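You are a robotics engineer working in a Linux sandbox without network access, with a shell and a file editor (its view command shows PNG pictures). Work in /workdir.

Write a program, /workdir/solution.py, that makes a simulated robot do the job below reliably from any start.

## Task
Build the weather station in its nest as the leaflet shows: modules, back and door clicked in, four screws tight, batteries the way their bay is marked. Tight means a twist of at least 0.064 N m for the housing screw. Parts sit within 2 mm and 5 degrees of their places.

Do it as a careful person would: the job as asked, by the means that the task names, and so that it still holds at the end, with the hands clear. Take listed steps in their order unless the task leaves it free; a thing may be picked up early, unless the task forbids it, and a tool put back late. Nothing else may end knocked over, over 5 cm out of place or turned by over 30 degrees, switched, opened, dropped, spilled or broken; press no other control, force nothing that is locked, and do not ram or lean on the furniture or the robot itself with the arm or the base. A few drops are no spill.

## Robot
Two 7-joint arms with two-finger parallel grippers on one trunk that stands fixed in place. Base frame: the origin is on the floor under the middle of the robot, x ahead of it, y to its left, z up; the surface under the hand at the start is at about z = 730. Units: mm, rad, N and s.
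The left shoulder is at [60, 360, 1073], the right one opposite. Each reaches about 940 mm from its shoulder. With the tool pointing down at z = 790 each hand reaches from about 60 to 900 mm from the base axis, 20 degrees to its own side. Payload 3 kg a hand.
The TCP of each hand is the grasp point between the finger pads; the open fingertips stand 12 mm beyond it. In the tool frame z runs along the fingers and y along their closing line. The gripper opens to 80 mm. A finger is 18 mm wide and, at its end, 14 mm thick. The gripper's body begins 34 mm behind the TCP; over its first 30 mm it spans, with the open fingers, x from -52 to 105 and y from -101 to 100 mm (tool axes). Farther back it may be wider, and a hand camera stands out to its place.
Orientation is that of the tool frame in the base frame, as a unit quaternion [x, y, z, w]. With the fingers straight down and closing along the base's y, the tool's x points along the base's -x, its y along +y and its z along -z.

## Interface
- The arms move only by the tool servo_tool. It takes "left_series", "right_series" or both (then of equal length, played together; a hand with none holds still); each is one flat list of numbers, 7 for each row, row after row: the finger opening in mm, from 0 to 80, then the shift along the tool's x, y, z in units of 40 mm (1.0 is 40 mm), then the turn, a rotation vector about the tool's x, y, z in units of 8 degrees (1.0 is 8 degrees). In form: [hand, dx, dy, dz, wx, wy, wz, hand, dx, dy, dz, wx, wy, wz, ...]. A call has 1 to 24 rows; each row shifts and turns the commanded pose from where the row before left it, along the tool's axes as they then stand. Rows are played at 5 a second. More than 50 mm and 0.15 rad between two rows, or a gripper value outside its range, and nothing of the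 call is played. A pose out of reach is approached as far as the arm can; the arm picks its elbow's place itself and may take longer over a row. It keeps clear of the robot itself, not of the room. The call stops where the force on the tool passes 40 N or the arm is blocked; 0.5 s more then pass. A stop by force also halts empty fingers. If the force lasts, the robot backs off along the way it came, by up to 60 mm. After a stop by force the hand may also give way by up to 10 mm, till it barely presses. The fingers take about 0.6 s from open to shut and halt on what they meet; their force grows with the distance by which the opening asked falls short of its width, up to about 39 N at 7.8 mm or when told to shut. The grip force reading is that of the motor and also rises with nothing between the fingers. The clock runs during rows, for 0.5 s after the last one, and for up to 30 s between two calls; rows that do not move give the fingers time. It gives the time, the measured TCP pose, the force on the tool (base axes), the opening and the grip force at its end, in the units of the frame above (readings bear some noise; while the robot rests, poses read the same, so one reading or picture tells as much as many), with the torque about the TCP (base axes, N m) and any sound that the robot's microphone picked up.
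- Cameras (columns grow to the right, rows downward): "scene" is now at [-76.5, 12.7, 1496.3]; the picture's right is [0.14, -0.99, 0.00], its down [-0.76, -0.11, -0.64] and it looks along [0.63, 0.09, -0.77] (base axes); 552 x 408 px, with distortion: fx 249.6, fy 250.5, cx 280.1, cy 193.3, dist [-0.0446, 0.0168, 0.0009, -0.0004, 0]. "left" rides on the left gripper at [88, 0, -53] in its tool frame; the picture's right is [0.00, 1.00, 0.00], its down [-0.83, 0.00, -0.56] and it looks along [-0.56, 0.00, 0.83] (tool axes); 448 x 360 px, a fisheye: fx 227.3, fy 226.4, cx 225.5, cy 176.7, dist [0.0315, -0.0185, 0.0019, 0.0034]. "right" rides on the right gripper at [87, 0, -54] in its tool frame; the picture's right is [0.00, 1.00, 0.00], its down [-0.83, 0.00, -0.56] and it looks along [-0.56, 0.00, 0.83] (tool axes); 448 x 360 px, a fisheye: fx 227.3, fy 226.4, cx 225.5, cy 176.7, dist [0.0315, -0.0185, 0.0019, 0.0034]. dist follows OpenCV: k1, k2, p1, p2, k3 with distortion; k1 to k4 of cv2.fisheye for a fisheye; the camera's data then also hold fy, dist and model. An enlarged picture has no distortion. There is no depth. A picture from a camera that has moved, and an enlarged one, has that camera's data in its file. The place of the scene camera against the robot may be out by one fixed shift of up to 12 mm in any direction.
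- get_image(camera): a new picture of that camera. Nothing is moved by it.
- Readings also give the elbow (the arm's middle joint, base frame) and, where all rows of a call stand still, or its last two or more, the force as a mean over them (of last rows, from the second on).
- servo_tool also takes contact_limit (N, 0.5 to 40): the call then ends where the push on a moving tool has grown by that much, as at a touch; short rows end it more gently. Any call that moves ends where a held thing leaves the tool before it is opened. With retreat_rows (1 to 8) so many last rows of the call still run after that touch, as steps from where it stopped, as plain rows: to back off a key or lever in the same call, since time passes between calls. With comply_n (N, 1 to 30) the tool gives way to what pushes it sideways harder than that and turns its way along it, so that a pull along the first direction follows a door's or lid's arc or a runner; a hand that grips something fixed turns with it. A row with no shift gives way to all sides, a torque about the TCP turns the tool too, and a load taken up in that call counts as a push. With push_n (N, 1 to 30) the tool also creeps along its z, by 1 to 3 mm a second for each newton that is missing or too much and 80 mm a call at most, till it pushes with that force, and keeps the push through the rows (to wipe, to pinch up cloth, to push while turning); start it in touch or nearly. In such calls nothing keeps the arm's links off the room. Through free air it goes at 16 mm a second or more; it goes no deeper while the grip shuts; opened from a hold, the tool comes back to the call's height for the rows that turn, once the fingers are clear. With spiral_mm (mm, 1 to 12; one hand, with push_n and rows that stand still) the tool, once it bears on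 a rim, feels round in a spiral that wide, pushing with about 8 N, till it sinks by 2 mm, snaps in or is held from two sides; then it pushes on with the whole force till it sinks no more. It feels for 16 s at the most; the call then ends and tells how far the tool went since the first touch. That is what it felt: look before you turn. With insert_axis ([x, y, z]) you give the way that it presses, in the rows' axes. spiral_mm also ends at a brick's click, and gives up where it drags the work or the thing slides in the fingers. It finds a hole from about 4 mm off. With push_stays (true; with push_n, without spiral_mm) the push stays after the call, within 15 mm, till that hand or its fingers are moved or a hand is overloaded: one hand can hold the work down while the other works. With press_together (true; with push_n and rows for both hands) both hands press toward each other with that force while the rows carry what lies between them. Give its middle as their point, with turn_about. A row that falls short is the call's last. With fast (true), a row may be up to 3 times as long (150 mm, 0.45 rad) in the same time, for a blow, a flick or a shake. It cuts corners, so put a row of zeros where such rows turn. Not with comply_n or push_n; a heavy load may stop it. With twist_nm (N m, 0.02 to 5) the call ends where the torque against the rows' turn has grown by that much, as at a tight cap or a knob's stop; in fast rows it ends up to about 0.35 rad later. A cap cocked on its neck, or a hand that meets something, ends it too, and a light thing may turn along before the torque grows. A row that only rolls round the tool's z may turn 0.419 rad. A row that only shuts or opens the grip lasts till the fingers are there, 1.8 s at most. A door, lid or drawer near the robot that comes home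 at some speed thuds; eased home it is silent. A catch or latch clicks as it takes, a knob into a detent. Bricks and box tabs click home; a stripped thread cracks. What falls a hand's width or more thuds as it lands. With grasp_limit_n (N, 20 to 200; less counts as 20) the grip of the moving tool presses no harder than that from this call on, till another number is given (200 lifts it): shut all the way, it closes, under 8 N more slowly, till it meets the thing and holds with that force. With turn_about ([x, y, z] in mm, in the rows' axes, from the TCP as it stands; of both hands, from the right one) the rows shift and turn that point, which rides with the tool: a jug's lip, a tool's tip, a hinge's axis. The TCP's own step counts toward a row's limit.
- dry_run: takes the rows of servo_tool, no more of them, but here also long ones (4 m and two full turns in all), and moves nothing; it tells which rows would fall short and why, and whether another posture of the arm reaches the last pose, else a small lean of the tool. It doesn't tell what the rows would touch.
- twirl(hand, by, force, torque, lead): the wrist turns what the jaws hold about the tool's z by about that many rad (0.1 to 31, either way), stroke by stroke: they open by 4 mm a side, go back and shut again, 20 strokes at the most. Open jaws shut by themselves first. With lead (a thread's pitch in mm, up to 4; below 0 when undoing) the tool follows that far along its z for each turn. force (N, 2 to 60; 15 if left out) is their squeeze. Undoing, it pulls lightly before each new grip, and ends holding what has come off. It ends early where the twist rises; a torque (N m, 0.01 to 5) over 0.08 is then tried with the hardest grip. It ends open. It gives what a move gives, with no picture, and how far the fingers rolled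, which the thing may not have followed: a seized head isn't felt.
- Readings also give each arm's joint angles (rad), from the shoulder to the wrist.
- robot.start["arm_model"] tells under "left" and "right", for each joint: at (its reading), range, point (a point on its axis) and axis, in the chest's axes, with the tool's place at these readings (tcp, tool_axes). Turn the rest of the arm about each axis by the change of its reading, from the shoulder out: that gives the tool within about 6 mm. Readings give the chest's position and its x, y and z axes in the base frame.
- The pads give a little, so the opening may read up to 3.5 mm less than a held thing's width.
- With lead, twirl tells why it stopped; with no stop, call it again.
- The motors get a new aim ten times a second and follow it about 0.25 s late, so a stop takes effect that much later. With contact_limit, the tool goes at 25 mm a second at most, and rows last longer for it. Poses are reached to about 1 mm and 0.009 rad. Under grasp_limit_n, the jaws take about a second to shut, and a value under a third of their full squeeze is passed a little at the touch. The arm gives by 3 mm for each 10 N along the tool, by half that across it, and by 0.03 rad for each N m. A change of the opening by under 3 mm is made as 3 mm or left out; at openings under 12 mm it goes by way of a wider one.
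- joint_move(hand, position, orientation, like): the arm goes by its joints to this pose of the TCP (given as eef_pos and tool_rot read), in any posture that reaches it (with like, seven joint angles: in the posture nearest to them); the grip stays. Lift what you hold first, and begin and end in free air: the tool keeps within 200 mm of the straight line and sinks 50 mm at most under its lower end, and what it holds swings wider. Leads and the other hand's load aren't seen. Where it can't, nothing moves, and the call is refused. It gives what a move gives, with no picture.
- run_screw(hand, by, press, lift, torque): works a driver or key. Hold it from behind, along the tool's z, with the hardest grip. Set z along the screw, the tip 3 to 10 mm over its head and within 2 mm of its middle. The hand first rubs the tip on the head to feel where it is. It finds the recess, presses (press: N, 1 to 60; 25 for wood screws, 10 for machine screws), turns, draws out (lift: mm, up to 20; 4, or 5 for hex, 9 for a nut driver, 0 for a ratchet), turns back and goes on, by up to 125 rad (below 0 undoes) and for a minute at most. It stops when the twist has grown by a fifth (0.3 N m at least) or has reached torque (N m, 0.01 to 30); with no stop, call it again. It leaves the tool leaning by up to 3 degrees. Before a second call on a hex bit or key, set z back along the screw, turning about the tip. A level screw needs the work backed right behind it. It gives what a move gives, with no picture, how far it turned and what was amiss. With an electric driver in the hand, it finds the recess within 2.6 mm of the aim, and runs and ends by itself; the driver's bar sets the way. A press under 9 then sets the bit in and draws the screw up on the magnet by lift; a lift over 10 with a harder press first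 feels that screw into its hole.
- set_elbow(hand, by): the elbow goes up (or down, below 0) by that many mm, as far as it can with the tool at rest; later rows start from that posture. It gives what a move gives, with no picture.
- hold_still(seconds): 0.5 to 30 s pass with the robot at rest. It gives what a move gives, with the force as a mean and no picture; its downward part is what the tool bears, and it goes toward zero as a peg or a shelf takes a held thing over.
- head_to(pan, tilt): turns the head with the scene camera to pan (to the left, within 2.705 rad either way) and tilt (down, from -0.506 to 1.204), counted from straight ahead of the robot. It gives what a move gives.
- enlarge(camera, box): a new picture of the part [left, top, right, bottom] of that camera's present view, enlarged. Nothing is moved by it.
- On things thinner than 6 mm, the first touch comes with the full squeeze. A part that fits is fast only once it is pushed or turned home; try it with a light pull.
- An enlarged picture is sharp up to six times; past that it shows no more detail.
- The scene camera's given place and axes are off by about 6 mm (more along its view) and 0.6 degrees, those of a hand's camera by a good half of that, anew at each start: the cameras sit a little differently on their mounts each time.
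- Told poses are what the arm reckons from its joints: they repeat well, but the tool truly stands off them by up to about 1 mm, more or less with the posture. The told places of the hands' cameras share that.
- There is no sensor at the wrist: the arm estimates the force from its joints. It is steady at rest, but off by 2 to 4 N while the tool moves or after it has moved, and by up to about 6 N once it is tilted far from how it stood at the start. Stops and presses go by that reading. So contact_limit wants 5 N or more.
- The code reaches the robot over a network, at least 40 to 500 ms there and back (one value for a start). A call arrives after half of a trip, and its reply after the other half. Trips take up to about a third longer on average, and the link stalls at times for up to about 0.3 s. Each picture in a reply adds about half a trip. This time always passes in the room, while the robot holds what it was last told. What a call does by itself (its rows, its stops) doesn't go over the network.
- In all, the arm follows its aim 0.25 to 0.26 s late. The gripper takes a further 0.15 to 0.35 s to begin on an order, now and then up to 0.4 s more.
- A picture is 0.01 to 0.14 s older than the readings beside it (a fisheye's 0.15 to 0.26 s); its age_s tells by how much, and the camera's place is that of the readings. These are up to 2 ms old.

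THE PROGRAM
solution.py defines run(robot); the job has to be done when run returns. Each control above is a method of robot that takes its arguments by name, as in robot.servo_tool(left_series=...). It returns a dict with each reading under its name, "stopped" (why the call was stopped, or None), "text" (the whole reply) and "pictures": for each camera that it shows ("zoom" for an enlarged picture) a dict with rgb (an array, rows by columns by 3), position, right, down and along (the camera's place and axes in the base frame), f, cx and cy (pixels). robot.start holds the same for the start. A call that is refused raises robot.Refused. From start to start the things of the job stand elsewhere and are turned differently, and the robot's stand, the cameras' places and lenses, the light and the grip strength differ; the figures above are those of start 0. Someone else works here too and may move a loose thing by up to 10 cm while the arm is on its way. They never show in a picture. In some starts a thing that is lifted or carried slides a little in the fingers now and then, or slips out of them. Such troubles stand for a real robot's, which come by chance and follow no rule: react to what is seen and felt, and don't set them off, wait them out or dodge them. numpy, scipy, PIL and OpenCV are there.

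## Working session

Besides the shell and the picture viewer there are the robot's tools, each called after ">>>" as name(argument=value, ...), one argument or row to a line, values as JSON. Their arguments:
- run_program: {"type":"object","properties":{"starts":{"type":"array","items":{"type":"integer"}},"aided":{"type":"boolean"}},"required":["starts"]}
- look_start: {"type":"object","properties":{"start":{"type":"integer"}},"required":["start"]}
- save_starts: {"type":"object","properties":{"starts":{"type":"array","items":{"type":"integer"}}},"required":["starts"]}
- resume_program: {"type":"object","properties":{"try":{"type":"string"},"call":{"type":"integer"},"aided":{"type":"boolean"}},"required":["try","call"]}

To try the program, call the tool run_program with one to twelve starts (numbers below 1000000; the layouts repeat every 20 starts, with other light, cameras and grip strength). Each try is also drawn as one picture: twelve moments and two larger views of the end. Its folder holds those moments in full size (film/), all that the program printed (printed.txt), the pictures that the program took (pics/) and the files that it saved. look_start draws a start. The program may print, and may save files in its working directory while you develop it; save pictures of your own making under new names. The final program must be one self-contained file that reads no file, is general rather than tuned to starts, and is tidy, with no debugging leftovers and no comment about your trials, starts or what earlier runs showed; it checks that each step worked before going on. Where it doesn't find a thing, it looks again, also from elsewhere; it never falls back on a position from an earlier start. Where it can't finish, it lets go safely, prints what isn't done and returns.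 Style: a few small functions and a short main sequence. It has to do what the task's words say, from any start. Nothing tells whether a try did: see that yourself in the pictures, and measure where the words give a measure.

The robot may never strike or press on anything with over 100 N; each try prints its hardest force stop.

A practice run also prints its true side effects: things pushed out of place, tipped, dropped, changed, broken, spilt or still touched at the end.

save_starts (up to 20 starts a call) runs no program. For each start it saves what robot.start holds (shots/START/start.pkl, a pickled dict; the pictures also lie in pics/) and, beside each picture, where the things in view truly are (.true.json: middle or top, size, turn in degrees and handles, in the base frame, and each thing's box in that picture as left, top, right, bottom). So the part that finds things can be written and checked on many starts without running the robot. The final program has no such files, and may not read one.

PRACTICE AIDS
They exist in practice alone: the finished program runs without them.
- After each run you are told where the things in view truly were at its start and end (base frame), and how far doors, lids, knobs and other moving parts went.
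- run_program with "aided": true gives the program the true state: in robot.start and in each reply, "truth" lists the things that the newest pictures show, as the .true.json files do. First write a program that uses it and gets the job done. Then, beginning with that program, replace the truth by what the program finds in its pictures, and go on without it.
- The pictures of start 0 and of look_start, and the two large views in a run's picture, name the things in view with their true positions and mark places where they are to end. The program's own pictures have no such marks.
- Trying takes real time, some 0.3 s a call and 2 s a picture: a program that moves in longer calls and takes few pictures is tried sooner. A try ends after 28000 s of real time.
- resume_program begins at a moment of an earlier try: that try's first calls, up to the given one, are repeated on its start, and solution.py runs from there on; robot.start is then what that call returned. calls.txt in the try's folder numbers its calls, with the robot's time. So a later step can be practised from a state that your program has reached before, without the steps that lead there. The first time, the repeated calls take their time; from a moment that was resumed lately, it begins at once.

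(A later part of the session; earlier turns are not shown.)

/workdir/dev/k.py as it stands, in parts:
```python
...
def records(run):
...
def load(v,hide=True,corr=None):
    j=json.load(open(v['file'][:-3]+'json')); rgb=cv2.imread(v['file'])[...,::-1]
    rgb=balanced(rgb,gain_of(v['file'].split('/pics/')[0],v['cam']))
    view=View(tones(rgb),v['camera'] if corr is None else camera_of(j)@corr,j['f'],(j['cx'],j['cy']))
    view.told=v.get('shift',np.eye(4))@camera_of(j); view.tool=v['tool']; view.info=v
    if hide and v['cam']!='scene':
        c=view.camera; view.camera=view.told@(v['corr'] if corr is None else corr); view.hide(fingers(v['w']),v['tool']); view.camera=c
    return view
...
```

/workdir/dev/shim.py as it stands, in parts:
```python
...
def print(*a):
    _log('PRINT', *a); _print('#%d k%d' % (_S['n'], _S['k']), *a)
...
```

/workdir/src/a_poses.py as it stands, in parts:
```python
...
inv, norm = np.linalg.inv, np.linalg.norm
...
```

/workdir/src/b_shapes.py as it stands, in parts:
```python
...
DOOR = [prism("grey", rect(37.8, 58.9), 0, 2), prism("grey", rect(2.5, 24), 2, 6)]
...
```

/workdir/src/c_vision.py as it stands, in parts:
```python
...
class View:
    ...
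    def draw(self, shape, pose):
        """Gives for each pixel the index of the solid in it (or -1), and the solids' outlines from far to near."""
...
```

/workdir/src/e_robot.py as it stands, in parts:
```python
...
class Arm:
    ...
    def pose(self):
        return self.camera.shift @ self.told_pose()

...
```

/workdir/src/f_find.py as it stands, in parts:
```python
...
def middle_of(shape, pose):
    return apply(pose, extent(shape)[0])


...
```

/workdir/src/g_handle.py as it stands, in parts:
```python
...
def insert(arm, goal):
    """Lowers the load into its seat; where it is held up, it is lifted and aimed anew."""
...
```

```bash
cd /workdir && cat build.py dev/lg.sh dev/shim.py; ls runs | tail -20
```

```text
"""build.py [dev [key=value ...]]"""
import glob, sys
text = "\n\n".join(open(f).read().rstrip("\n") + "\n" for f in sorted(glob.glob("/workdir/src/*.py")))
if len(sys.argv) > 1:
    o = dict(SKIP=0, STOP=99, KEEP=0, CAP=3600, DROP=0, STATE=None, FROM=None, EXTRA=None)
    o.update(a.split("=", 1) for a in sys.argv[2:])
    if o["FROM"]:
        line = [l for l in open(f"/workdir/runs/{o['FROM']}/log.txt") if f" MOUNT {o['SKIP']} " in l][0]
        o["STATE"] = line.split(" state ")[1].strip(); print("resume at call", line.split()[0])
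    text += "\n" + "".join(f"{k} = {o[k]}\n" for k in ("SKIP", "STOP", "KEEP", "STATE", "CAP", "DROP")) + open("/workdir/dev/shim.py").read()
    if o["EXTRA"]: text += open(o["EXTRA"]).read()
open("/workdir/solution.py", "w").write(text)
compile(text, "solution.py", "exec"); print(len(text.splitlines()), "lines")
#!/bin/bash
# lg.sh RUN FROM TO : log lines between two call numbers
grep -v "try q\|head matches" /workdir/runs/$1/log.txt | sed 's/ state .*//' | awk -v a=${2:-0} -v b=${3:-99999} '{n=substr($1,2)+0; if(n>=a&&n<=b)print}' | cut -c1-${4:-200}


# ================= development shim (not part of the final program) =================
import time as _time, pickle as _pickle, traceback as _tb
np.set_printoptions(precision=1, suppress=True, linewidth=200)
_S = dict(n=0, t=0.0, truth=[], log=None, cell=None, k=0, due={}, rng=None)
_NAMES = {id(v): k for k, v in globals().items() if k in
          'FRONT NEST GLASS BACKLIGHT SPEAKER BOARD PRESSURE RADIO KEYS BACK SCREW BATTERY DOOR DRIVER RACKED'.split()}
_TRUE = dict(FRONT='front housing', NEST='front housing', GLASS='display glass', BACKLIGHT='backlight panel', SPEAKER='speaker', BOARD='main board', PRESSURE='pressure module',
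             RADIO='radio module', KEYS='key block', BACK='back housing', SCREW='housing screw', BATTERY='copper battery', DOOR='battery door', DRIVER='screwdriver', RACKED='housing screw', SCREW_HEAD='housing screw')
def _log(*a):
    if _S['log'] is None: _S['log'] = open('log.txt', 'w')
    _S['log'].write('#%d %.0fs ' % (_S['n'], _S['t']) + ' '.join(str(x) for x in a) + '\n'); _S['log'].flush()
def _ps(T):
    l, y = lean_and_yaw(T); return '%s lean%s yaw%.1f' % (T[:3, 3], l[:2], y)
def _ts(T):
    l, y = lean_and_yaw(T @ DOWN); return '%s lean%s yaw%.0f' % (T[:3, 3], l[:2], y)
def _drop(s, k):
    h = 'left' if 'left_series' in k else 'right'; arm = _S['cell'].arms[h == 'right']
    if h not in _S['due']: return
    if not arm.load: del _S['due'][h]; return
    rows = np.reshape(k[h + '_series'], (-1, 7)).copy(); r = max(_S['due'][h], 0)
    if r >= len(rows) - 3 or len(k) > 1 or arm.jaws > 0 or arm.other.load or abs(rows[:, 1:]).sum() < .5:
        _S['due'][h] -= max(len(rows) - 3, 0); return
    del _S['due'][h]
    rows = rows[:r + 4]; rows[r:, 0] = min(arm.width + 7, 80)
    s.r.servo_tool(**{h + '_series': [float(v) for v in rows.ravel()]}); _S['n'] += 1
    rep = s.r.servo_tool(**{h + '_series': [0.] * 7})
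    _log('INJECTED DROP', arm.load.part.name, rep[h + '_eef_pos'])
    return dict(rep, stopped='injected drop')
def _schedule(r, arm, part, grip, pose):
    _S['rng'] = _S['rng'] or np.random.default_rng(int(abs(arm.camera.mount[0, 3]) * 1e4))
    g = _S['rng']
    if g.random() < DROP: _S['due'][arm.name] = int(g.uniform(0, 20) if g.random() < .6 else g.uniform(20, 60))
class _Robot:
    def __init__(s, r): s.r, s.Refused, s.start = r, r.Refused, r.start
    def __getattr__(s, name):
        def f(**k):
            _S['n'] += 1
            if _S['t'] > CAP: raise SystemError('dev cap')
            rep = _drop(s, k) if name == 'servo_tool' and _S['due'] else None
            rep = rep or getattr(s.r, name)(**k)
            _S['t'] = rep.get('time', _S['t'])
            if rep.get('truth') and rep.get('pictures'): _S['truth'] = rep['truth']
            extra = [l for l in rep['text'].split('\n') if not l.startswith(('left_', 'right_', 'time', 'chest', 'head'))]
            if name not in ('enlarge', 'get_image') and (name != 'servo_tool' or 'push_n' in k or 'twist_nm' in k or any('joints allow' not in l and 'stops so far' not in l for l in extra)):
                h = k.get('hand') or ('left' if 'left_series' in k else 'right')
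                _log('   ', name, h, k.get('push_n', ''), rep.get(h + '_eef_pos'), 'F', rep.get(h + '_contact_force'), 'T', rep.get(h + '_wrist_torque'), ' | '.join(l for l in extra if 'joints allow' not in l)[:300])
            return rep
        return f
def _rgb(view):
    L, a, b = np.moveaxis(np.nan_to_num(view.image, nan=-1), -1, 0); rg = L + b / 3
    return np.clip((np.exp(np.dstack([rg - b, rg - a / 2, rg + a / 2])) - .1) * 255, 0, 255).astype(np.uint8)
def _overlay(views, shape, pose, tag):
    ims = []
    for view in views:
        im = (255 * (_rgb(view) / 255.) ** .7).astype(np.uint8)
        for u in view.project(apply(pose, outline_points(view,shape,pose,4*view.grain_at(apply(pose,corners_of(shape))))[0])): cv2.circle(im, tuple(np.int32(u * 16)), 8, (0, 0, 255), -1, cv2.LINE_AA, 4)
        for u in find_edges(view, shape, pose, .8).found: cv2.circle(im, tuple(np.int32(u * 16)), 6, (0, 255, 0), -1, cv2.LINE_AA, 4)
        ims.append(cv2.resize(im, (int(im.shape[1] * 448 / im.shape[0]), 448)))
    cv2.imwrite('f%04d_%s.jpg' % (_S['n'], tag), np.hstack(ims), [cv2.IMWRITE_JPEG_QUALITY, 85])
def _truth(name, point):
    c = [t for t in _S['truth'] if _TRUE[name] in t['name'] and 'rest' not in t['name']]
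    if not c: return ''
    t = min(c, key=lambda t: norm(np.array(t['centre']) - point))
    return 'TRUE d=%s yaw%s tilt%s' % (point - t['centre'], t['yaw'], t['tilt'])
def _wrap(name, post, owner=None):
    old = getattr(owner, name) if owner else globals()[name]
    def new(*a, **k):
        r = old(*a, **k)
        try: post(r, *a, **k)
        except Exception: _log('shim error', _tb.format_exc()[-300:])
        return r
    if owner: setattr(owner, name, new)
    else: globals()[name] = new
import sys as _sys
def _keep(who, name, views, guess, r, more=None):
    with open('keep.pkl', 'ab') as f: _pickle.dump(dict(n=_S['n'], k=_S['k'], who=who, name=name, views=[dict(v.info, camera=v.camera) for v in views], guess=guess, result=r, more=more, truth=_S['truth']), f)
def _looked(v, cam, points, margin): v.info = dict(n=_S['n'], cam=cam.name, tool=cam.shift @ cam.carrier(), corr=cam.correction, shift=cam.shift, mount=cam.mount, w=_S['cell'].reply.get(cam.name + '_opening'))
_wrap('look', _looked, Camera)
_wrap('call', lambda r, cell, *a, **k: _S.update(cell=cell), Cell)
def _fit(r, views, shape, guess, freedom, *a, **k):
    who = _sys._getframe(2).f_code.co_name; name = _NAMES[id(shape)]
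    if who == 'sightings': return
    if who == 'best_fit': _log('      try q%.2f' % r[1], _ps(r[0])); return
    if who == 'identify': return
    who = who.replace('settle', 'check_seated')
    if isinstance(guess, list): guess = guess[0]
    m = middle_of(shape, r[0]); d = m - middle_of(shape, guess)
    if who == 'check_load':
        _log('  fit', who, name, 'q%.2f' % r[1], 'moved', d, rotvec(r[0] @ inv(guess)))
    else: _log('  fit', who, name, 'q%.2f' % r[1], 'moved', d, rotvec(r[0] @ inv(guess)), _ps(r[0]), _truth(name, m))
    _overlay(views, shape, r[0], who + '_' + name)
    _keep(who, name, views, guess, r, freedom)
_wrap('fit', _fit)
_wrap('best_fit', _fit)
def _ident(r, views, guess, eye):
    name = _NAMES[id(r.shape)]; _keep('identify', name, views, guess.pose, (r.pose, r.score), eye)
    _log('  identify', views[0].info['cam'], name, 's%.2f q%.2f' % (guess.score, r.score), _ps(r.pose), _truth(name, r.middle)); _overlay(views, r.shape, r.pose, 'identify_' + name)
_wrap('identify', _ident)
def _matches(r, cell, view, part, spot, reach, fallen):
    r = likeliest(r, 4); _keep('matches', _NAMES[id(part.shape)], [view], spot, [(m.score, m.pose) for m in r])
    s = ' '.join('%.2f%s' % (m.score, m.middle[:2].round()) for m in r)
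    if _sys._getframe(2).f_code.co_name == 'look_round': _log('  hand matches', s)
    elif r and r[0].score > .15: _log('     head matches', s)
_wrap('sightings', _matches)
def _cal(r, nest, st):
    _log('calibrate', r[0][:3, 3], rotvec(r[0]).round(2).tolist(), _ps(r[1]), _truth('NEST', apply(r[1], (0, 0, 16))))
_wrap('feel_level', lambda r, *a: _log('level', r))
_wrap('calibrate', _cal)
_wrap('lower', lambda r, arm, goal, start, up=UP: _log('  lower', arm.name, 'left %.1f' % r, 'err', (arm.pose - goal)[:3, 3], rotvec(arm.pose @ inv(goal)), _ts(arm.pose), 'F', arm.cell.reply[arm.name + '_contact_force']), Arm)
_wrap('travel', lambda r, arm, goal: abs(arm.cell.reply[arm.name + '_joint angles'][2]) > 1.5 and _log('  POSTURE', arm.name, _ts(arm.pose), arm.cell.reply[arm.name + '_joint angles'], arm.cell.reply[arm.name + '_elbow']), Arm)
_wrap('close_on', lambda r, arm, part, grip, pose: _log('  gripped', arm.name, part.name, grip.role, 'w', arm.width, 'slip', arm.load.slip[:3, 3], rotvec(arm.load.slip)), Arm)
_wrap('close_on', _schedule, Arm)
_wrap('check_load', lambda r, arm, *d: _log('    slip', arm.load.slip[:3, 3], rotvec(arm.load.slip), 'w', arm.width, _truth(_NAMES[id(arm.load.part.shape)], middle_of(arm.load.part.shape, arm.pose @ arm.load.pose))), Arm)
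_wrap('roll', lambda r, arm, a, s: a > 0 and abs(arm.reading('wrist_torque')[2]) > .45 and _log('      roll', round(a), 'yaw %.0f' % yaw_of(arm.pose), 'w', arm.width, arm.reading('wrist_torque'), arm.reading('joint angles')), Arm)
def _drove(r, arm, seat, aside, turned):
    tip = inv(arm.cell.station @ seat.base.pose @ seat.pose @ at(z=16)) @ arm.pose @ arm.load.pose
    yaw = arm.easy_yaw(arm.cell.station @ at(-85, seat.pose[1, 3])) + 30 + turned
    T = [t for t in _S['truth'] if 'housing screw' in t['name'] and 'rest' not in t['name']]
    g = (arm.cell.station @ seat.base.pose @ seat.pose)[:3, 3]
    _log('  DROVE', seat.pose[:2, 3], 'aside', aside, turned, 'tip in tool axes', tip[:3, 3] @ hand_at((0, 0, 0), yaw)[:3, :3], r, 'true', min(T, key=lambda t: norm(t['centre'] - g))['centre'] if T else '')
_wrap('drive', _drove)
_wrap('straighten', lambda r, cell: _log('CENTRED', (cell.station - cell.origin)[:3, 3]))
_wrap('fasten', lambda r, cell, seat: r or _log('NOT FAST'))
_effort = effort
def effort(way, views, goals):
    way.cost = _effort(way, views, goals); way.views = views; return way.cost
_wrap('drag', lambda r, cell, m, s: _log('  DRAGGED', m, s))
_take, _mount, _Cell, _run, _persist = take, mount, Cell, run, persist
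def take(way):
    _log(' TAKE', way.part.name, way.grip.role, way.arm.name, 'pitch', way.pitch, 'placer', way.placer and way.placer.name, 'twist %.0f stretch %.0f open %.0f' % (way.arm.twist(way.tool), way.arm.stretch(way.tool), way.grip.opening), 'cost %.1f crowd %.2f' % (way.cost, crowding(way, way.views)))
    return _take(way)
def mount(cell, seat):
    k = _S['k']
    if k < SKIP:
        cell.seated.append((seat.part, seat.base.pose @ seat.pose)); _S['k'] += 1; return
    if k >= STOP: raise Lost('dev stop')
    _log('MOUNT', k, seat.part.name, 'state', repr([T.round(6).tolist() for T in [cell.station] + [T for c in (cell.head, cell.arms[0].camera, cell.arms[1].camera) for T in (c.shift, c.correction, c.mount)]]))
    _mount(cell, seat); _S['k'] += 1
_print = print
def print(*a):
    _log('PRINT', *a); _print('#%d k%d' % (_S['n'], _S['k']), *a)
if STATE:
    def get_bearings(cell):
        cell.station, *R = map(np.array, STATE); cell.origin = cell.station
        for k, c in enumerate((cell.head, cell.arms[0].camera, cell.arms[1].camera)): c.shift, c.correction, c.mount = R[3 * k:3 * k + 3]
def run(robot):
    t = _time.time()
    try: _run(_Robot(robot))
    except SystemError: print('dev cap')
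    except Exception: print(_tb.format_exc()[-900:])
    print('real %.0f s, cpu %.0f s, sim %.0f s' % (_time.time() - t, _time.process_time(), _S['t']))
071_start711
071_start712
071_start713
071_start714
071_start715
071_start716
071_start718
071_start719
072_start701
072_start704
072_start705
072_start706
072_start707
072_start709
072_start710
072_start717
072_start722
072_start728
072_start735
072_start736
```

```bash
cd /workdir && dev/lg.sh 072_start710 1700 1830 220
```

```text
#1705 3434s   lower left left 0.1 err [0.8 0.5 0.1] [ 0.3 -0.3  0. ] [581.7 -12.4 793.5] lean[7.5 1.7] yaw-76 F [-0.3, -0.5, 2.7]
#1717 3453s     servo_tool left  [579.0, -14.2, 789.6] F [0.5, -2.8, 3.4] T [0.24, -0.02, 0.2] heard: snap
#1717 3453s   lower left left 1.5 err [-0.4  0.5  0.3] [-0.1  0.1 -0.4] [579.  -14.2 789.8] lean[0.2 0.3] yaw-166 F [0.5, -2.8, 3.4]
#1720 3462s     joint_move left  [377.8, 519.2, 949.5] F [1.1, -1.1, 2.3] T [0.11, -0.08, 0.2] 
#1720 3462s MOUNT 14 battery door
#1732 3473s   hand matches 0.57[ 535. -310.] 0.13[ 516. -409.] 0.08[ 535. -273.] 0.05[ 417. -433.]
#1736 3479s   identify right DOOR s0.57 q0.89 [ 532.6 -309.6  745.7] lean[0.2 0.7] yaw0.1 TRUE d=[-0.3  0.4 -0.3] yaw-90.0 tilt0
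#1738 3483s  TAKE battery door shift right pitch 0 placer None twist 51 stretch 402 open 68 cost 3.1 crowd 0.00
#1743 3493s   fit take DOOR q0.92 moved [0.1 0.3 0.5] [0.1 1.8 0. ] [ 532.6 -309.3  746.1] lean[0.3 2.5] yaw0.1 TRUE d=[-0.2  0.7  0.1] yaw-90.0 tilt0
#1755 3509s   lower right left 0.3 err [-0.2 -0.9  0.3] [-0.1  0.2  0.1] [ 532.6 -310.2  759.1] lean[-0.1  0.2] yaw0 F [-0.4, 1.7, -0.6]
#1756 3511s   gripped right battery door shift w 57.7 slip [-0.1  0.   0.3] [0.  1.6 0. ]
#1757 3512s     servo_tool right  [533.1, -310.9, 795.4] F [-0.6, 0.6, 1.1] T [-0.19, -0.05, -0.02] stopped in row 2 (right hand): the held thing left the tool; the commanded pose is now the measured one
#1757 3512s PRINT Trying again: the right hand was stopped: stopped in row 2 (right hand): the held thing left the tool; the commanded pose is now the measured one.
#1760 3516s MOUNT 14 battery door
#1762 3518s   hand matches 0.40[ 599. -127.] 0.37[571. -19.] 0.36[ 536. -320.] 0.25[591. -86.]
#1766 3526s   identify right DOOR s0.40 q0.59 [ 602.6 -126.4  776.3] lean[-4.5 11. ] yaw12.6 TRUE d=[ 70.1 194.8  30.3] yaw-90.0 tilt0
#1768 3534s  TAKE battery door fit right pitch 0 placer None twist 34 stretch 509 open 13 cost 10.0 crowd 0.29
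#1773 3544s   fit take DOOR q0.32 moved [-0.4  1.3 -1.4] [0.2 1.4 1.1] [ 602.1 -125.1  775. ] lean[-4.5 12.2] yaw13.8 TRUE d=[ 69.8 196.1  28.9] yaw-90.0 tilt0
#1786 3562s   lower right left 2.7 err [ 0.4 -0.6  2.7] [-0.2  0.1 -0.1] [ 603.1 -125.5  792.2] lean[-0.2  0.1] yaw104 F [0.6, 0.1, 1.2]
#1786 3562s PRINT Trying again: the fingers have no room at the battery door.
#1787 3563s MOUNT 14 battery door
#1789 3567s   hand matches 0.56[573. -17.] 0.36[ 602. -126.] 0.32[ 620. -131.] 0.27[ 640. -160.]
#1793 3576s   identify right DOOR s0.56 q0.63 [577.1 -13.6 770.4] lean[-1.4 13.9] yaw14.7 TRUE d=[ 44.9 307.4  24.3] yaw-90.0 tilt0
#1795 3584s  TAKE battery door fit right pitch 0 placer None twist 26 stretch 541 open 13 cost 10.3 crowd 0.31
#1800 3593s   fit take DOOR q0.38 moved [-0.  -0.6  0.7] [-0.9  2.7  0.9] [577.  -14.3 771.1] lean[-2.5 16.6] yaw15.5 TRUE d=[ 44.8 306.8  25. ] yaw-90.0 tilt0
#1812 3610s   lower right left 5.8 err [ 0.4 -0.4  6.2] [ 0.2 -0.6 -0. ] [578.2 -14.5 791.8] lean[ 0.2 -0.6] yaw106 F [-0.8, -1.5, 5.3]
#1812 3610s PRINT Trying again: the fingers have no room at the battery door.
#1813 3611s MOUNT 14 battery door
#1815 3615s   hand matches 0.44[573. -16.] 0.35[ 620. -130.] 0.33[567.  12.] 0.27[ 616. -111.]
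#1819 3623s   identify right DOOR s0.00 q0.62 [577.7 -12.8 770.1] lean[-1.1 13.9] yaw14.7 TRUE d=[ 45.5 308.2  24. ] yaw-90.0 tilt0
#1819 3623s   identify right DOOR s0.44 q0.62 [577.7 -12.8 770.1] lean[-1. 14.] yaw14.7 TRUE d=[ 45.4 308.2  24. ] yaw-90.0 tilt0
#1821 3634s  TAKE battery door fit right pitch 0 placer None twist 26 stretch 542 open 13 cost 13.3 crowd 0.31
#1826 3644s   fit take DOOR q0.37 moved [-0.1 -1.   1.8] [1.1 0.1 0.7] [577.6 -13.8 771.9] lean[-0.2 14. ] yaw15.6 TRUE d=[ 45.3 307.2  25.8] yaw-90.0 tilt0
```

```bash
cd /workdir && cat dev/pics.py; python3 dev/pics.py 072_start710 600 3 1762 1764 1766 1789 1791 1793; ls runs/072_start710 | grep -E "f17[6-9]"
```

```text
import sys,glob,os,cv2,numpy as np
run=sys.argv[1]; H=int(sys.argv[2]); cols=int(sys.argv[3])
calls=[int(l.split()[0]) for l in open(f'/workdir/runs/{run}/calls.txt') if 'enlarge' in l]
pics=sorted(glob.glob(f'/workdir/runs/{run}/pics/*_zoom.png'),key=lambda p:int(os.path.basename(p).split('_')[0]))
m=dict(zip(calls,pics)); ims=[]; ns=[]
for a in sys.argv[4:]:
    if '-' in a: lo,hi=map(int,a.split('-')); ns+=[c for c in m if lo<=c<=hi]
    else: ns.append(min(m,key=lambda c:abs(c-int(a))))
for n in ns:
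    im=cv2.imread(m[n]); k=H/max(im.shape[:2]); im=cv2.resize(im,None,fx=k,fy=k,interpolation=cv2.INTER_AREA if k<1 else cv2.INTER_CUBIC)[:H,:H]
    im=np.pad(im,((0,H-im.shape[0]),(0,H-im.shape[1]),(0,0)))
    cv2.putText(im,str(n),(3,14),0,.5,(0,0,0),3); cv2.putText(im,str(n),(3,14),0,.5,(0,255,255),1); ims.append(im)
ims+=[ims[0]*0]*(-len(ims)%cols)
cv2.imwrite('/workdir/dev/m.png',np.vstack([np.hstack(ims[i:i+cols]) for i in range(0,len(ims),cols)]))
f1766_identify_DOOR.jpg
f1773_take_DOOR.jpg
f1793_identify_DOOR.jpg
```

View /workdir/dev/m.png

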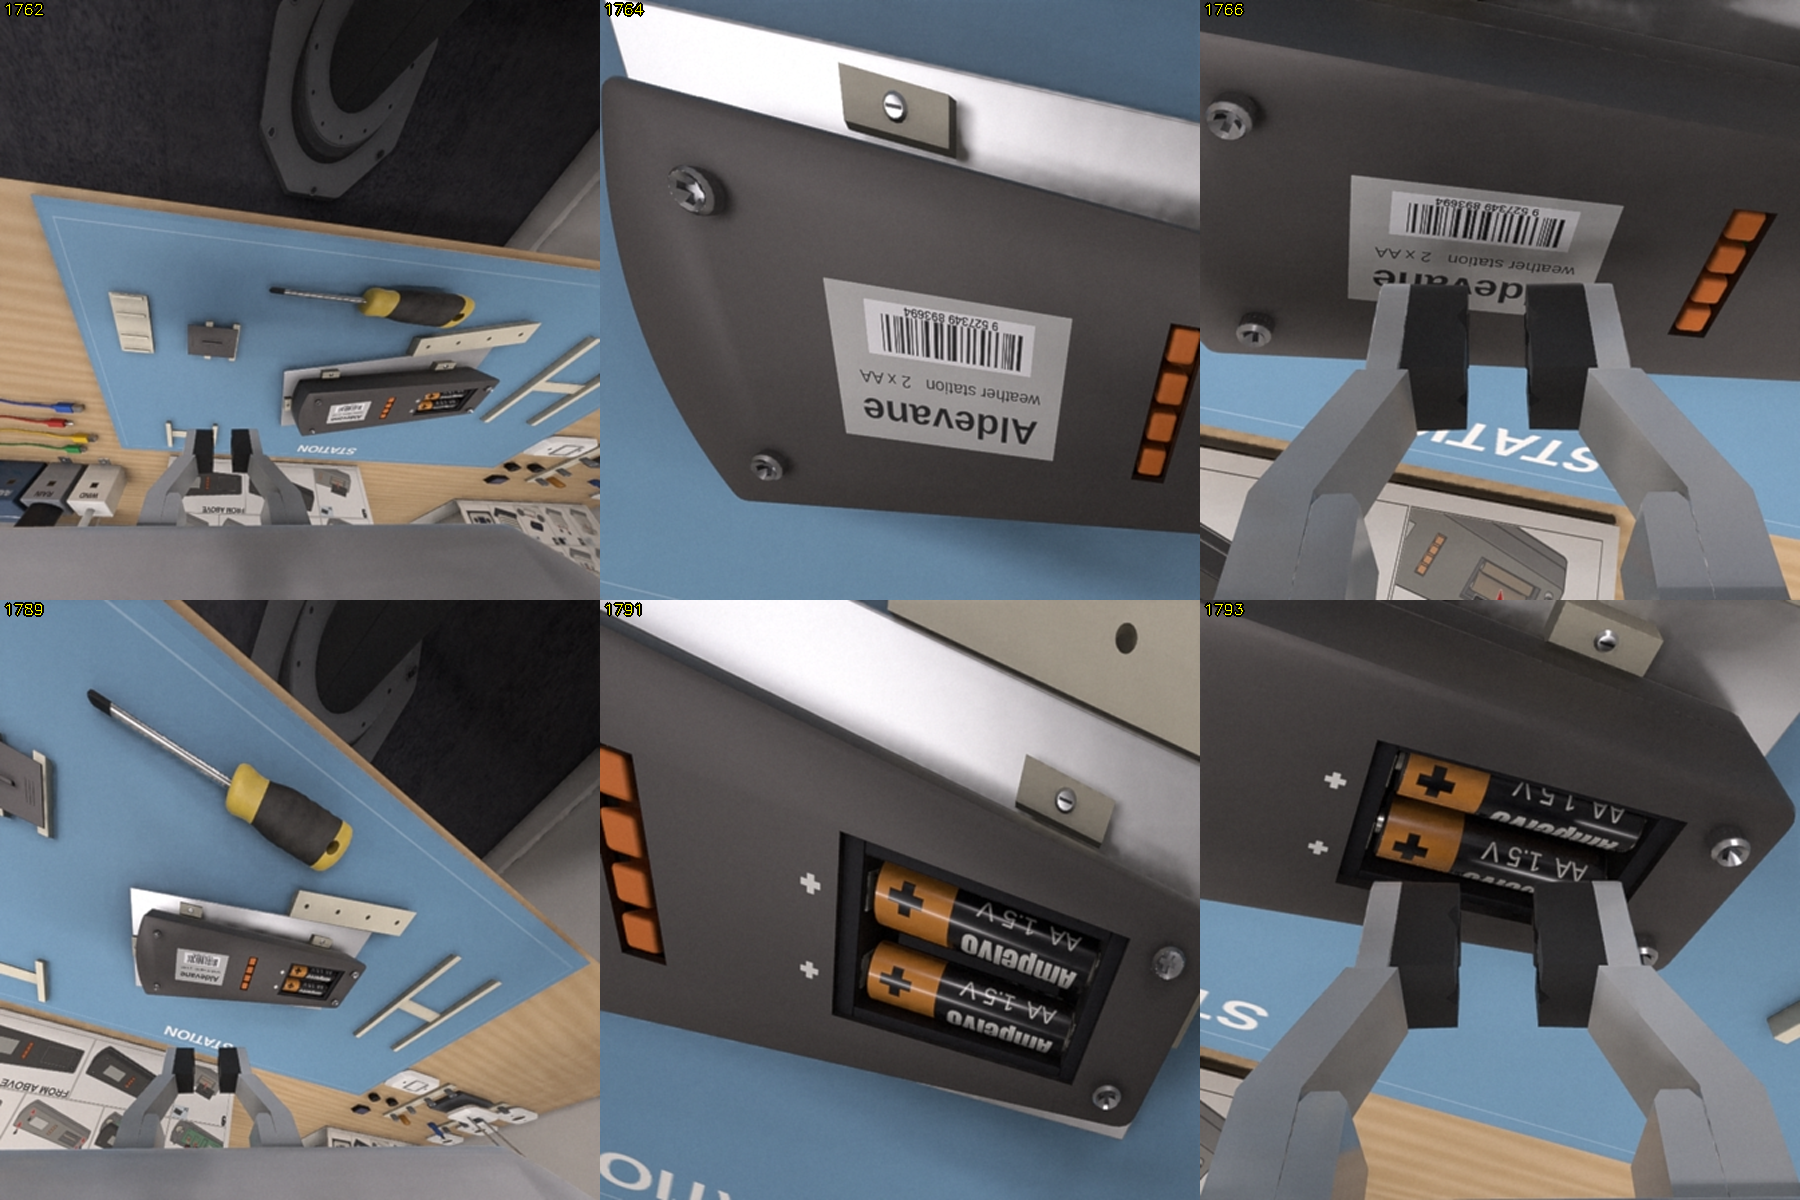

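```bash
cd /workdir && cat dev/k.py; cat dev/ed.py
```

```text
from scipy.optimize import least_squares
import sys,glob,pickle,json,os
for _f in sorted(glob.glob('/workdir/src/[a-h]_*.py')): exec(compile(open(_f).read(),_f,'exec'))
np.set_printoptions(precision=2,suppress=True,linewidth=190)
def records(run):
    R=[]
    with open(f'/workdir/runs/{run}/keep.pkl','rb') as f:
        while True:
            try: R.append(pickle.load(f))
            except Exception: break
    calls=[int(l.split()[0]) for l in open(f'/workdir/runs/{run}/calls.txt') if 'enlarge' in l]
    pics=sorted(glob.glob(f'/workdir/runs/{run}/pics/*_zoom.png'),key=lambda p:int(os.path.basename(p).split('_')[0]))
    m=dict(zip(calls,pics))
    for r in R:
        r['run']=run
        for v in r['views']: v['file']=m.get(v['n'])
    return R
import functools
@functools.lru_cache(None)
def gain_of(run,cam):
    rgb=cv2.imread(sorted(glob.glob(f'{run}/pics/*_{cam}.png'),key=lambda p:int(os.path.basename(p).split('_')[0]))[-1])[...,::-1]
    return balance(rgb)
def load(v,hide=True,corr=None):
    j=json.load(open(v['file'][:-3]+'json')); rgb=cv2.imread(v['file'])[...,::-1]
    rgb=balanced(rgb,gain_of(v['file'].split('/pics/')[0],v['cam']))
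    view=View(tones(rgb),v['camera'] if corr is None else camera_of(j)@corr,j['f'],(j['cx'],j['cy']))
    view.told=v.get('shift',np.eye(4))@camera_of(j); view.tool=v['tool']; view.info=v
    if hide and v['cam']!='scene':
        c=view.camera; view.camera=view.told@(v['corr'] if corr is None else corr); view.hide(fingers(v['w']),v['tool']); view.camera=c
    return view
def rgb_of(view):
    L,a,b=np.moveaxis(np.nan_to_num(view.image,nan=-1),-1,0); rg=L+b/3
    return np.clip((np.exp(np.dstack([rg-b,rg-a/2,rg+a/2]))-.1)*255,0,255).astype(np.uint8)
def overlay(view,shape=None,pose=None,reach=.8,size=448,gamma=.7,text=''):
    im=(255*(rgb_of(view)/255.)**gamma).astype(np.uint8); k=size/im.shape[0]; im=cv2.resize(im,None,fx=k,fy=k,interpolation=cv2.INTER_CUBIC)
    if shape is not None:
        pts=outline_points(view,shape,pose,4*view.grain_at(apply(pose,corners_of(shape))))[0]
        for u in view.project(apply(pose,pts)): cv2.circle(im,tuple(np.int32(((u+.5)*k-.5)*16)),10,(0,0,255),-1,cv2.LINE_AA,4)
        if reach:
            for u in find_edges(view,shape,pose,reach).found: cv2.circle(im,tuple(np.int32(((u+.5)*k-.5)*16)),8,(0,255,0),-1,cv2.LINE_AA,4)
    cv2.putText(im,text,(3,14),0,.45,(0,0,0),3); cv2.putText(im,text,(3,14),0,.45,(255,255,255),1)
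    return im
def sheet(ims,cols,out='/workdir/dev/m.png'):
    h=max(i.shape[0] for i in ims); w=max(i.shape[1] for i in ims)
    ims=[np.pad(i,((0,h-i.shape[0]),(0,w-i.shape[1]),(0,0))) for i in ims]
    ims+= [ims[0]*0]*(-len(ims)%cols)
    cv2.imwrite(out,np.vstack([np.hstack(ims[i:i+cols]) for i in range(0,len(ims),cols)]))
def mk(e,D=np.eye(4),hide=True):
    p=e['pic']; v=View(tones(p['rgb']),camera_of(p)@D,p['f'],(p['cx'],p['cy']))
    if hide: v.hide(fingers(e['w']),e['pose'])
    return v
def sub(f,a,b,n=1):
    f='/workdir/'+f; s=open(f).read(); assert s.count(a)>=1,(f,a); open(f,'w').write(s.replace(a,b) if n==0 else s.replace(a,b,n))
def between(f,a,b,new):
    f='/workdir/'+f; s=open(f).read(); i=s.index(a); j=s.index(b,i+1) if b else len(s); open(f,'w').write(s[:i]+new+s[j:])
```

```bash
cd /workdir && cat > dev/t_plain.py <<'E'
import sys; sys.path.insert(0,'/workdir/dev')
from k import *
def evenness(pixels):
    pixels = pixels[np.isfinite(pixels[:,0])]
    return np.mean(norm((pixels - np.median(pixels, axis=0)) / (0.25, 0.06, 0.06), axis=1) < 1)
def ev2(pixels):
    pixels = pixels[np.isfinite(pixels[:,0])]
    return np.mean(norm((pixels - np.median(pixels, axis=0)) / (0.12, 0.06, 0.06), axis=1) < 1)
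for run in sorted(os.listdir('runs')):
    if not run.startswith('072'): continue
    for r in records(run):
        if r['name']=='DOOR' and r['who']=='identify':
            vs=[load(v) for v in r['views']]; pose,q=r['result']
            t=[t for t in r['truth'] if 'battery door' in t['name'] and 'rest' not in t['name']]
            d=norm(middle_of(DOOR,pose)-t[0]['centre']) if t else -1
            px=[v.image[v.draw(DOOR,pose)[0]>=0] for v in vs]
            print(run,r['n'],'q%.2f'%q,'d%.0f'%d,['%.2f %.2f'%(evenness(p),ev2(p)) for p in px],[np.nanmedian(p,axis=0) for p in px][0], pose[:3,3])
E
python3 dev/t_plain.py
```

```text
072_start701 1419 q0.88 d1 ['0.94 0.62', '0.92 0.88'] [-0.78  0.03 -0.  ] [ 533.83 -159.43  745.44]
072_start704 1598 q0.89 d0 ['0.93 0.59', '0.91 0.86'] [-0.71  0.02 -0.03] [ 582.8  -259.79  745.68]
072_start705 1925 q0.87 d1 ['0.91 0.53', '0.88 0.65'] [-0.69  0.02 -0.02] [ 582.32 -310.12  745.66]
072_start706 1467 q0.88 d0 ['0.94 0.60', '0.91 0.85'] [-0.74  0.04  0.01] [ 533.17 -260.04  745.57]
072_start707 1512 q0.95 d1 ['0.94 0.65', '0.92 0.87'] [-0.72  0.03  0.01] [ 533.16 -159.42  745.89]
072_start709 1754 q0.86 d0 ['0.93 0.58', '0.89 0.85'] [-0.61  0.03  0.  ] [ 483.18 -310.24  745.95]
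072_start710 1736 q0.89 d1 ['0.90 0.53', '0.88 0.60'] [-0.86  0.03  0.  ] [ 532.62 -309.62  745.66]
072_start710 1766 q0.59 d209 ['0.66 0.57', '0.63 0.37'] [-0.33  0.   -0.01] [ 602.57 -126.43  776.32]
072_start710 1793 q0.63 d312 ['0.23 0.10', '0.18 0.09'] [-1.44  0.03 -0.  ] [577.15 -13.65 770.39]
072_start710 1819 q0.62 d312 ['0.23 0.10', '0.18 0.09'] [-1.4   0.03 -0.  ] [577.73 -12.83 770.06]
072_start710 1819 q0.62 d312 ['0.22 0.10', '0.18 0.09'] [-1.4   0.03 -0.  ] [577.71 -12.84 770.1 ]
072_start710 1845 q0.60 d312 ['0.22 0.10', '0.19 0.10'] [-1.39  0.03 -0.  ] [577.48 -12.87 769.94]
072_start710 1845 q0.60 d312 ['0.22 0.10', '0.19 0.10'] [-1.39  0.03 -0.  ] [577.47 -12.87 769.94]
072_start710 1872 q0.60 d312 ['0.17 0.07', '0.18 0.09'] [-1.38  0.03 -0.  ] [576.37 -13.14 767.11]
072_start710 1872 q0.60 d311 ['0.26 0.13', '0.19 0.10'] [-1.49  0.03 -0.  ] [577.79 -14.59 771.22]
072_start710 1891 q0.58 d312 ['0.17 0.07', '0.19 0.10'] [-1.31  0.02 -0.  ] [575.91 -13.16 766.89]
072_start710 1891 q0.61 d312 ['0.23 0.11', '0.18 0.09'] [-1.44  0.03 -0.  ] [577.03 -12.97 770.37]
072_start710 1917 q0.61 d313 ['0.22 0.10', '0.17 0.09'] [-1.48  0.03  0.  ] [577.9  -12.36 769.19]
072_start710 1917 q0.59 d313 ['0.22 0.10', '0.17 0.09'] [-1.48  0.03  0.  ] [577.92 -12.35 769.16]
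072_start710 1943 q0.62 d313 ['0.21 0.09', '0.18 0.09'] [-1.41  0.03 -0.  ] [577.35 -12.3  769.86]
072_start710 1943 q0.61 d313 ['0.21 0.09', '0.18 0.09'] [-1.41  0.03 -0.  ] [577.33 -12.31 769.89]
072_start710 1970 q0.57 d313 ['0.15 0.07', '0.19 0.10'] [-1.29  0.02 -0.  ] [576.24 -12.   766.83]
072_start710 1970 q0.57 d313 ['0.15 0.07', '0.19 0.10'] [-1.29  0.02 -0.  ] [576.19 -12.02 766.96]
072_start710 1988 q0.54 d312 ['0.15 0.07', '0.19 0.10'] [-1.31  0.03  0.  ] [575.09 -12.43 766.6 ]
072_start710 1988 q0.54 d312 ['0.15 0.07', '0.19 0.10'] [-1.31  0.03 -0.  ] [575.07 -12.43 766.65]
072_start710 2014 q0.56 d312 ['0.15 0.07', '0.18 0.10'] [-1.31  0.03 -0.  ] [575.66 -12.56 766.29]
072_start710 2014 q0.59 d312 ['0.16 0.07', '0.18 0.10'] [-1.32  0.03 -0.  ] [575.48 -12.63 766.85]
072_start710 2038 q0.53 d312 ['0.15 0.07', '0.18 0.10'] [-1.29  0.03  0.  ] [575.93 -12.62 765.33]
072_start710 2038 q0.60 d313 ['0.22 0.10', '0.18 0.09'] [-1.44  0.03 -0.  ] [576.73 -12.48 769.55]
072_start710 2064 q0.61 d313 ['0.21 0.09', '0.18 0.09'] [-1.43  0.03  0.  ] [577.18 -11.93 768.93]
072_start710 2064 q0.61 d313 ['0.21 0.09', '0.18 0.09'] [-1.43  0.03  0.  ] [577.18 -11.93 768.94]
072_start710 2083 q0.54 d312 ['0.15 0.07', '0.19 0.10'] [-1.26  0.02  0.  ] [575.68 -12.59 765.67]
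072_start710 2083 q0.53 d312 ['0.15 0.07', '0.19 0.10'] [-1.26  0.02  0.  ] [575.68 -12.58 765.64]
072_start710 2109 q0.56 d313 ['0.17 0.07', '0.17 0.10'] [-1.38  0.03  0.  ] [575.93 -12.38 767.09]
072_start710 2109 q0.62 d313 ['0.23 0.11', '0.18 0.10'] [-1.5   0.03  0.  ] [577.14 -12.19 770.24]
072_start710 2136 q0.54 d313 ['0.21 0.10', '0.18 0.09'] [-1.44  0.03  0.  ] [577.57 -12.08 769.78]
072_start710 2136 q0.55 d313 ['0.21 0.10', '0.18 0.09'] [-1.44  0.03  0.  ] [577.57 -12.08 769.78]
072_start710 2162 q0.61 d313 ['0.22 0.10', '0.19 0.10'] [-1.43  0.03 -0.  ] [577.45 -11.91 769.82]
072_start710 2162 q0.61 d313 ['0.22 0.10', '0.19 0.10'] [-1.43  0.03 -0.  ] [577.45 -11.91 769.84]
072_start710 2182 q0.55 d312 ['0.16 0.07', '0.19 0.10'] [-1.32  0.03 -0.  ] [575.62 -12.8  766.14]
072_start710 2182 q0.47 d312 ['0.24 0.12', '0.20 0.12'] [-1.47  0.03 -0.  ] [576.19 -12.52 770.93]
072_start710 2207 q0.58 d312 ['0.16 0.07', '0.18 0.10'] [-1.35  0.03 -0.  ] [575.76 -12.6  766.41]
072_start710 2207 q0.60 d313 ['0.23 0.10', '0.18 0.10'] [-1.47  0.03 -0.  ] [576.99 -12.4  769.5 ]
072_start710 2233 q0.61 d313 ['0.22 0.10', '0.18 0.09'] [-1.39  0.03 -0.  ] [577.04 -12.36 769.71]
072_start710 2233 q0.52 d312 ['0.25 0.12', '0.19 0.10'] [-1.39  0.02 -0.  ] [577.25 -14.15 770.9 ]
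072_start710 2259 q0.56 d313 ['0.16 0.07', '0.18 0.10'] [-1.34  0.03  0.  ] [575.72 -12.42 766.91]
072_start710 2259 q0.56 d313 ['0.16 0.07', '0.18 0.10'] [-1.34  0.03  0.  ] [575.73 -12.42 766.9 ]
072_start710 2277 q0.49 d313 ['0.13 0.06', '0.16 0.10'] [-1.25  0.03  0.  ] [578.06 -12.18 765.24]
072_start710 2277 q0.37 d312 ['0.17 0.07', '0.14 0.07'] [-1.36  0.03  0.  ] [576.99 -13.78 770.7 ]
072_start710 2281 q0.38 d214 ['0.56 0.35', '0.22 0.04'] [-0.78  0.02 -0.  ] [ 621.38 -128.88  778.81]
072_start710 2285 q0.38 d341 ['0.64 0.46', '0.65 0.57'] [-1.07  0.03  0.  ] [564.36  16.91 776.27]
072_start710 2303 q0.90 d0 ['0.90 0.59', '0.90 0.61'] [-0.79  0.03  0.  ] [ 532.86 -320.7   746.03]
072_start710 2303 q0.90 d0 ['0.90 0.59', '0.90 0.61'] [-0.79  0.03  0.  ] [ 532.86 -320.7   746.03]
072_start722 1643 q0.92 d0 ['0.90 0.50', '0.89 0.77'] [-0.71  0.03  0.  ] [ 432.81 -209.88  745.8 ]
072_start728 1901 q0.88 d0 ['0.94 0.58', '0.90 0.83'] [-0.74  0.02 -0.  ] [ 582.61 -309.76  746.09]
072_start735 1393 q0.89 d1 ['0.94 0.57', '0.91 0.88'] [-0.73  0.02  0.  ] [ 582.74 -209.29  745.7 ]
072_start736 1519 q0.85 d1 ['0.91 0.54', '0.90 0.81'] [-0.84  0.02  0.  ] [ 483.62 -260.04  745.89]
072_start736 1557 q0.92 d1 ['0.92 0.66', '0.91 0.84'] [-0.75  0.02 -0.  ] [ 518.77 -223.8   738.41]
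072_start736 1557 q0.92 d1 ['0.92 0.66', '0.91 0.84'] [-0.75  0.02 -0.  ] [ 518.77 -223.8   738.41]
072_start736 1588 q0.96 d1 ['0.93 0.66', '0.91 0.85'] [-0.8   0.02 -0.  ] [ 518.78 -224.09  737.81]
072_start736 1588 q0.96 d1 ['0.93 0.66', '0.91 0.85'] [-0.8   0.02 -0.  ] [ 518.78 -224.09  737.81]
072_start736 1618 q0.51 d11 ['0.78 0.57', '0.77 0.73'] [-0.77  0.02 -0.  ] [ 522.79 -225.66  738.8 ]
072_start736 1618 q0.95 d1 ['0.92 0.66', '0.91 0.85'] [-0.79  0.02 -0.  ] [ 512.96 -220.42  738.47]
072_start736 1655 q0.99 d1 ['0.92 0.62', '0.91 0.85'] [-0.75  0.02 -0.  ] [ 543.22 -223.5   738.78]
072_start736 1655 q0.99 d1 ['0.92 0.62', '0.91 0.85'] [-0.75  0.02 -0.  ] [ 543.22 -223.5   738.78]
```

```bash
cd /workdir && dev/lg.sh 072_start736 1515 1720 200 | grep -v "hand matches"
```

```text
#1519 2262s   identify right DOOR s0.71 q0.85 [ 483.6 -260.   745.9] lean[0.2 0.7] yaw0.1 TRUE d=[ 0.7 -0.  -0.1] yaw-90.0 tilt0
#1521 2266s  TAKE battery door shift right pitch 0 placer None twist 58 stretch 364 open 68 cost 3.1 crowd 0.00
#1526 2273s   fit take DOOR q0.96 moved [ 0.4 -0.1  0.3] [0.1 1.9 0.1] [ 483.9 -260.1  746.2] lean[0.3 2.6] yaw0.1 TRUE d=[ 1.  -0.2  0.2] yaw-90.0 tilt0
#1538 2285s   lower right left -0.3 err [ 0.2  0.4 -0.3] [-0.5 -0.1 -0. ] [ 484.1 -259.8  758.5] lean[-0.5 -0.1] yaw0 F [-2.9, -2.0, 2.0]
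#1539 2287s   gripped right battery door shift w 57.9 slip [ 0.2 -0.  -0.4] [ 0.   2.1 -0. ]
#1541 2288s   fit check_load DOOR q0.93 moved [0.1 0.2 0.2] [-0.1 -2.   0.3]
#1541 2288s     slip [ 0.2  0.2 -0.2] [-0.1  0.1  0.3] w 57.9 TRUE d=[ 0.8 -0.7  0.1] yaw-90.0 tilt0
#1549 2298s   lower right left 1.1 err [ 0.2 -0.4  1.1] [ 0.4  0.1 -0. ] [ 519.2 -224.1  750.7] lean[0.5 0. ] yaw61 F [-2.8, -1.2, 1.6]
#1557 2310s   identify right DOOR s0.00 q0.92 [ 518.8 -223.8  738.4] lean[-1.   1.4] yaw61.5 TRUE d=[0.8 0.3 0.4] yaw-29.0 tilt0
#1557 2310s   identify right DOOR s0.83 q0.92 [ 518.8 -223.8  738.4] lean[-1.   1.4] yaw61.5 TRUE d=[0.8 0.3 0.4] yaw-29.0 tilt0
#1561 2315s   fit locate BACK q0.90 moved [-0.  -0.2  0.4] [ 0.   0.  -0.1] [568.3 -23.7 756.2] lean[ 0.  -0.1] yaw0.1 TRUE d=[0.3 0.3 0.2] yaw-90.0 tilt0
#1561 2315s  TAKE battery door fit right pitch 0 placer right twist 90 stretch 407 open 13 cost 2.8 crowd 0.03
#1566 2322s   fit take DOOR q0.99 moved [ 0.  -0.  -0.1] [ 0.6 -2.3 -0.1] [ 518.9 -223.8  738.3] lean[-0.4 -0.9] yaw61.4 TRUE d=[0.9 0.2 0.3] yaw-29.0 tilt0
#1579 2336s   lower right left 4.8 err [-0.  -0.1  5.1] [ 0.1  0.1 -0. ] [ 518.8 -223.9  758. ] lean[0.1 0.1] yaw151 F [-3.7, 0.1, 7.5]
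#1579 2336s PRINT Trying again: the fingers have no room at the battery door.
#1582 2344s     joint_move right  [381.1, -519.2, 950.7] F [-2.1, -1.9, 1.9] T [0.31, -0.55, 0.36] 
#1582 2344s MOUNT 14 battery door
#1588 2352s   identify right DOOR s0.00 q0.96 [ 518.8 -224.1  737.8] lean[-0.5  0.9] yaw61.5 TRUE d=[ 0.8 -0.1 -0.2] yaw-29.0 tilt0
#1588 2352s   identify right DOOR s0.82 q0.96 [ 518.8 -224.1  737.8] lean[-0.5  0.9] yaw61.5 TRUE d=[ 0.8 -0.1 -0.2] yaw-29.0 tilt0
#1590 2356s  TAKE battery door shift right pitch 0 placer None twist 0 stretch 407 open 68 cost 3.1 crowd 0.00
#1595 2363s   fit take DOOR q0.90 moved [-0.4  0.1  0.8] [-0.5 -0.3 -0. ] [ 518.4 -224.   738.6] lean[-1.   0.6] yaw61.4 TRUE d=[0.4 0.1 0.6] yaw-29.0 tilt0
#1607 2375s   lower right left 0.5 err [-0.2 -0.1  0.5] [-0.   0.  -0.1] [ 518.2 -224.1  751.4] lean[ 0. -0.] yaw61 F [-0.9, 0.2, 1.3]
#1608 2376s   gripped right battery door shift w 57.9 slip [-0.1  0.   0.6] [-0.   0.3 -0. ]
#1609 2377s     servo_tool right  [517.6, -224.2, 785.7] F [-2.7, -0.1, 1.4] T [0.15, -0.48, 0.18] stopped in row 2 (right hand): the held thing left the tool; the commanded pose is now the measured o
#1609 2377s PRINT Trying again: the right hand was stopped: stopped in row 2 (right hand): the held thing left the tool; the commanded pose is now the measured one.
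#1612 2380s MOUNT 14 battery door
#1618 2388s   identify right DOOR s0.00 q0.51 [ 522.8 -225.7  738.8] lean[-1.8  1.3] yaw62.3 TRUE d=[ 9.9 -5.6  0.8] yaw-28.0 tilt0
#1618 2388s   identify right DOOR s0.80 q0.95 [ 513.  -220.4  738.5] lean[-0.7  1.3] yaw62.3 TRUE d=[ 0.  -0.4  0.5] yaw-28.0 tilt0
#1620 2395s  TAKE battery door shift right pitch 0 placer None twist 0 stretch 403 open 68 cost 3.1 crowd 0.00
#1625 2402s   fit take DOOR q0.96 moved [-0.  -0.1 -0.4] [-0.2 -0.9 -0.2] [ 513.  -220.5  738. ] lean[-0.9  0.4] yaw62.2 TRUE d=[-0.  -0.4  0. ] yaw-28.0 tilt0
#1637 2415s   lower right left 0.1 err [0.3 0.3 0.1] [-0.3  0.1  0.1] [ 513.3 -220.1  750.3] lean[-0.3  0.1] yaw62 F [-3.2, -1.0, 2.8]
#1638 2417s   gripped right battery door shift w 57.9 slip [0.2 0.  0.2] [-0.  -0.7 -0. ]
#1640 2418s   fit check_load DOOR q0.86 moved [ 0.   0.2 -0.2] [ 0.3 -0.4 -0.4]
#1640 2418s     slip [0.2 0.2 0. ] [ 0.2 -1.1 -0.4] w 57.9 TRUE d=[ 0.9 -0.7  0.4] yaw-28.0 tilt0
#1647 2425s   lower right left 0.3 err [-0.3  0.4  0.3] [ 0.  -0.1  0.3] [ 543.3 -223.4  750.3] lean[-1.   0.5] yaw61 F [-1.9, -1.3, 2.6]
#1655 2436s   identify right DOOR s0.00 q0.99 [ 543.2 -223.5  738.8] lean[-0.5  1.5] yaw61.4 TRUE d=[ 0.3 -0.5  0.8] yaw-29.0 tilt0
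#1655 2436s   identify right DOOR s0.91 q0.99 [ 543.2 -223.5  738.8] lean[-0.5  1.5] yaw61.4 TRUE d=[ 0.3 -0.5  0.8] yaw-29.0 tilt0
#1659 2442s   fit locate BACK q0.89 moved [ 0.1  0.2 -0.5] [ 0.1 -0.1  0. ] [568.4 -23.5 755.8] lean[ 0.1 -0.1] yaw0.1 TRUE d=[ 0.4  0.5 -0.2] yaw-90.0 tilt0
#1659 2442s  TAKE battery door fit right pitch 0 placer right twist 89 stretch 429 open 13 cost 0.6 crowd 0.00
#1664 2450s   fit take DOOR q1.00 moved [-0.2 -0.2 -0.4] [ 1.   0.1 -0.3] [ 543.1 -223.7  738.4] lean[0.5 1.7] yaw-118.9 TRUE d=[ 0.1 -0.7  0.4] yaw-29.0 tilt0
#1676 2463s   lower right left 0.2 err [-0.1  0.6  0.2] [ 0.2  0.2 -0. ] [ 543.  -223.1  753.1] lean[0.2 0.2] yaw-29 F [-2.2, -1.3, -0.2]
#1677 2464s   gripped right battery door fit w 1.8 slip [-0.4  0.   0.2] [0.  1.4 0. ]
#1679 2465s   fit check_load DOOR q0.91 moved [-0.6  0.4  0.8] [-0.1 -0.3  0.5]
#1679 2465s     slip [-1.   0.4  0.9] [-0.1  1.1  0.5] w 1.8 TRUE d=[ 0.4 -0.1  0.3] yaw-29.0 tilt0
#1681 2469s   fit check_load DOOR q0.94 moved [-0.4  0.4  0.4] [ 0.  -0.9  0.3]
#1681 2469s     slip [-0.8  0.4  0.6] [0.  0.6 0.3] w 1.8 TRUE d=[-0.5 -1.1  0.9] yaw76.0 tilt1
#1689 2478s   lower right left 2.4 err [-0.1 -0.1  2.5] [ 0.  -0.2  0.2] [568.5  42.  795. ] lean[ 0.7 -0.3] yaw91 F [-3.5, -1.8, 2.6]
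#1700 2492s   lower right left 1.7 err [ 0.2 -0.4  1.7] [0.1 0.2 0.2] [568.3  42.6 797.2] lean[0.2 0.1] yaw0 F [-1.4, -2.1, 2.3]
#1701 2493s     servo_tool right 8 [569.0, 43.9, 797.1] F [-3.7, -3.7, 9.2] T [0.2, -0.28, 0.36] 
#1702 2495s     servo_tool right 14 [568.5, 43.8, 796.9] F [-1.4, -2.3, 13.8] T [0.18, -0.33, 0.38] 
#1703 2497s     servo_tool right 20 [568.8, 43.6, 795.6] F [-3.5, -2.7, 19.4] T [0.16, -0.35, 0.37] heard: snap
#1715 2514s   fit locate BACK q0.82 moved [-0.3  0.   0.3] [-0.2  0.  -0.1] [568.1 -23.5 756. ] lean[-0.1 -0.1] yaw0.1 TRUE d=[ 0.1 -0.4  0. ] yaw-90.0 tilt0
```

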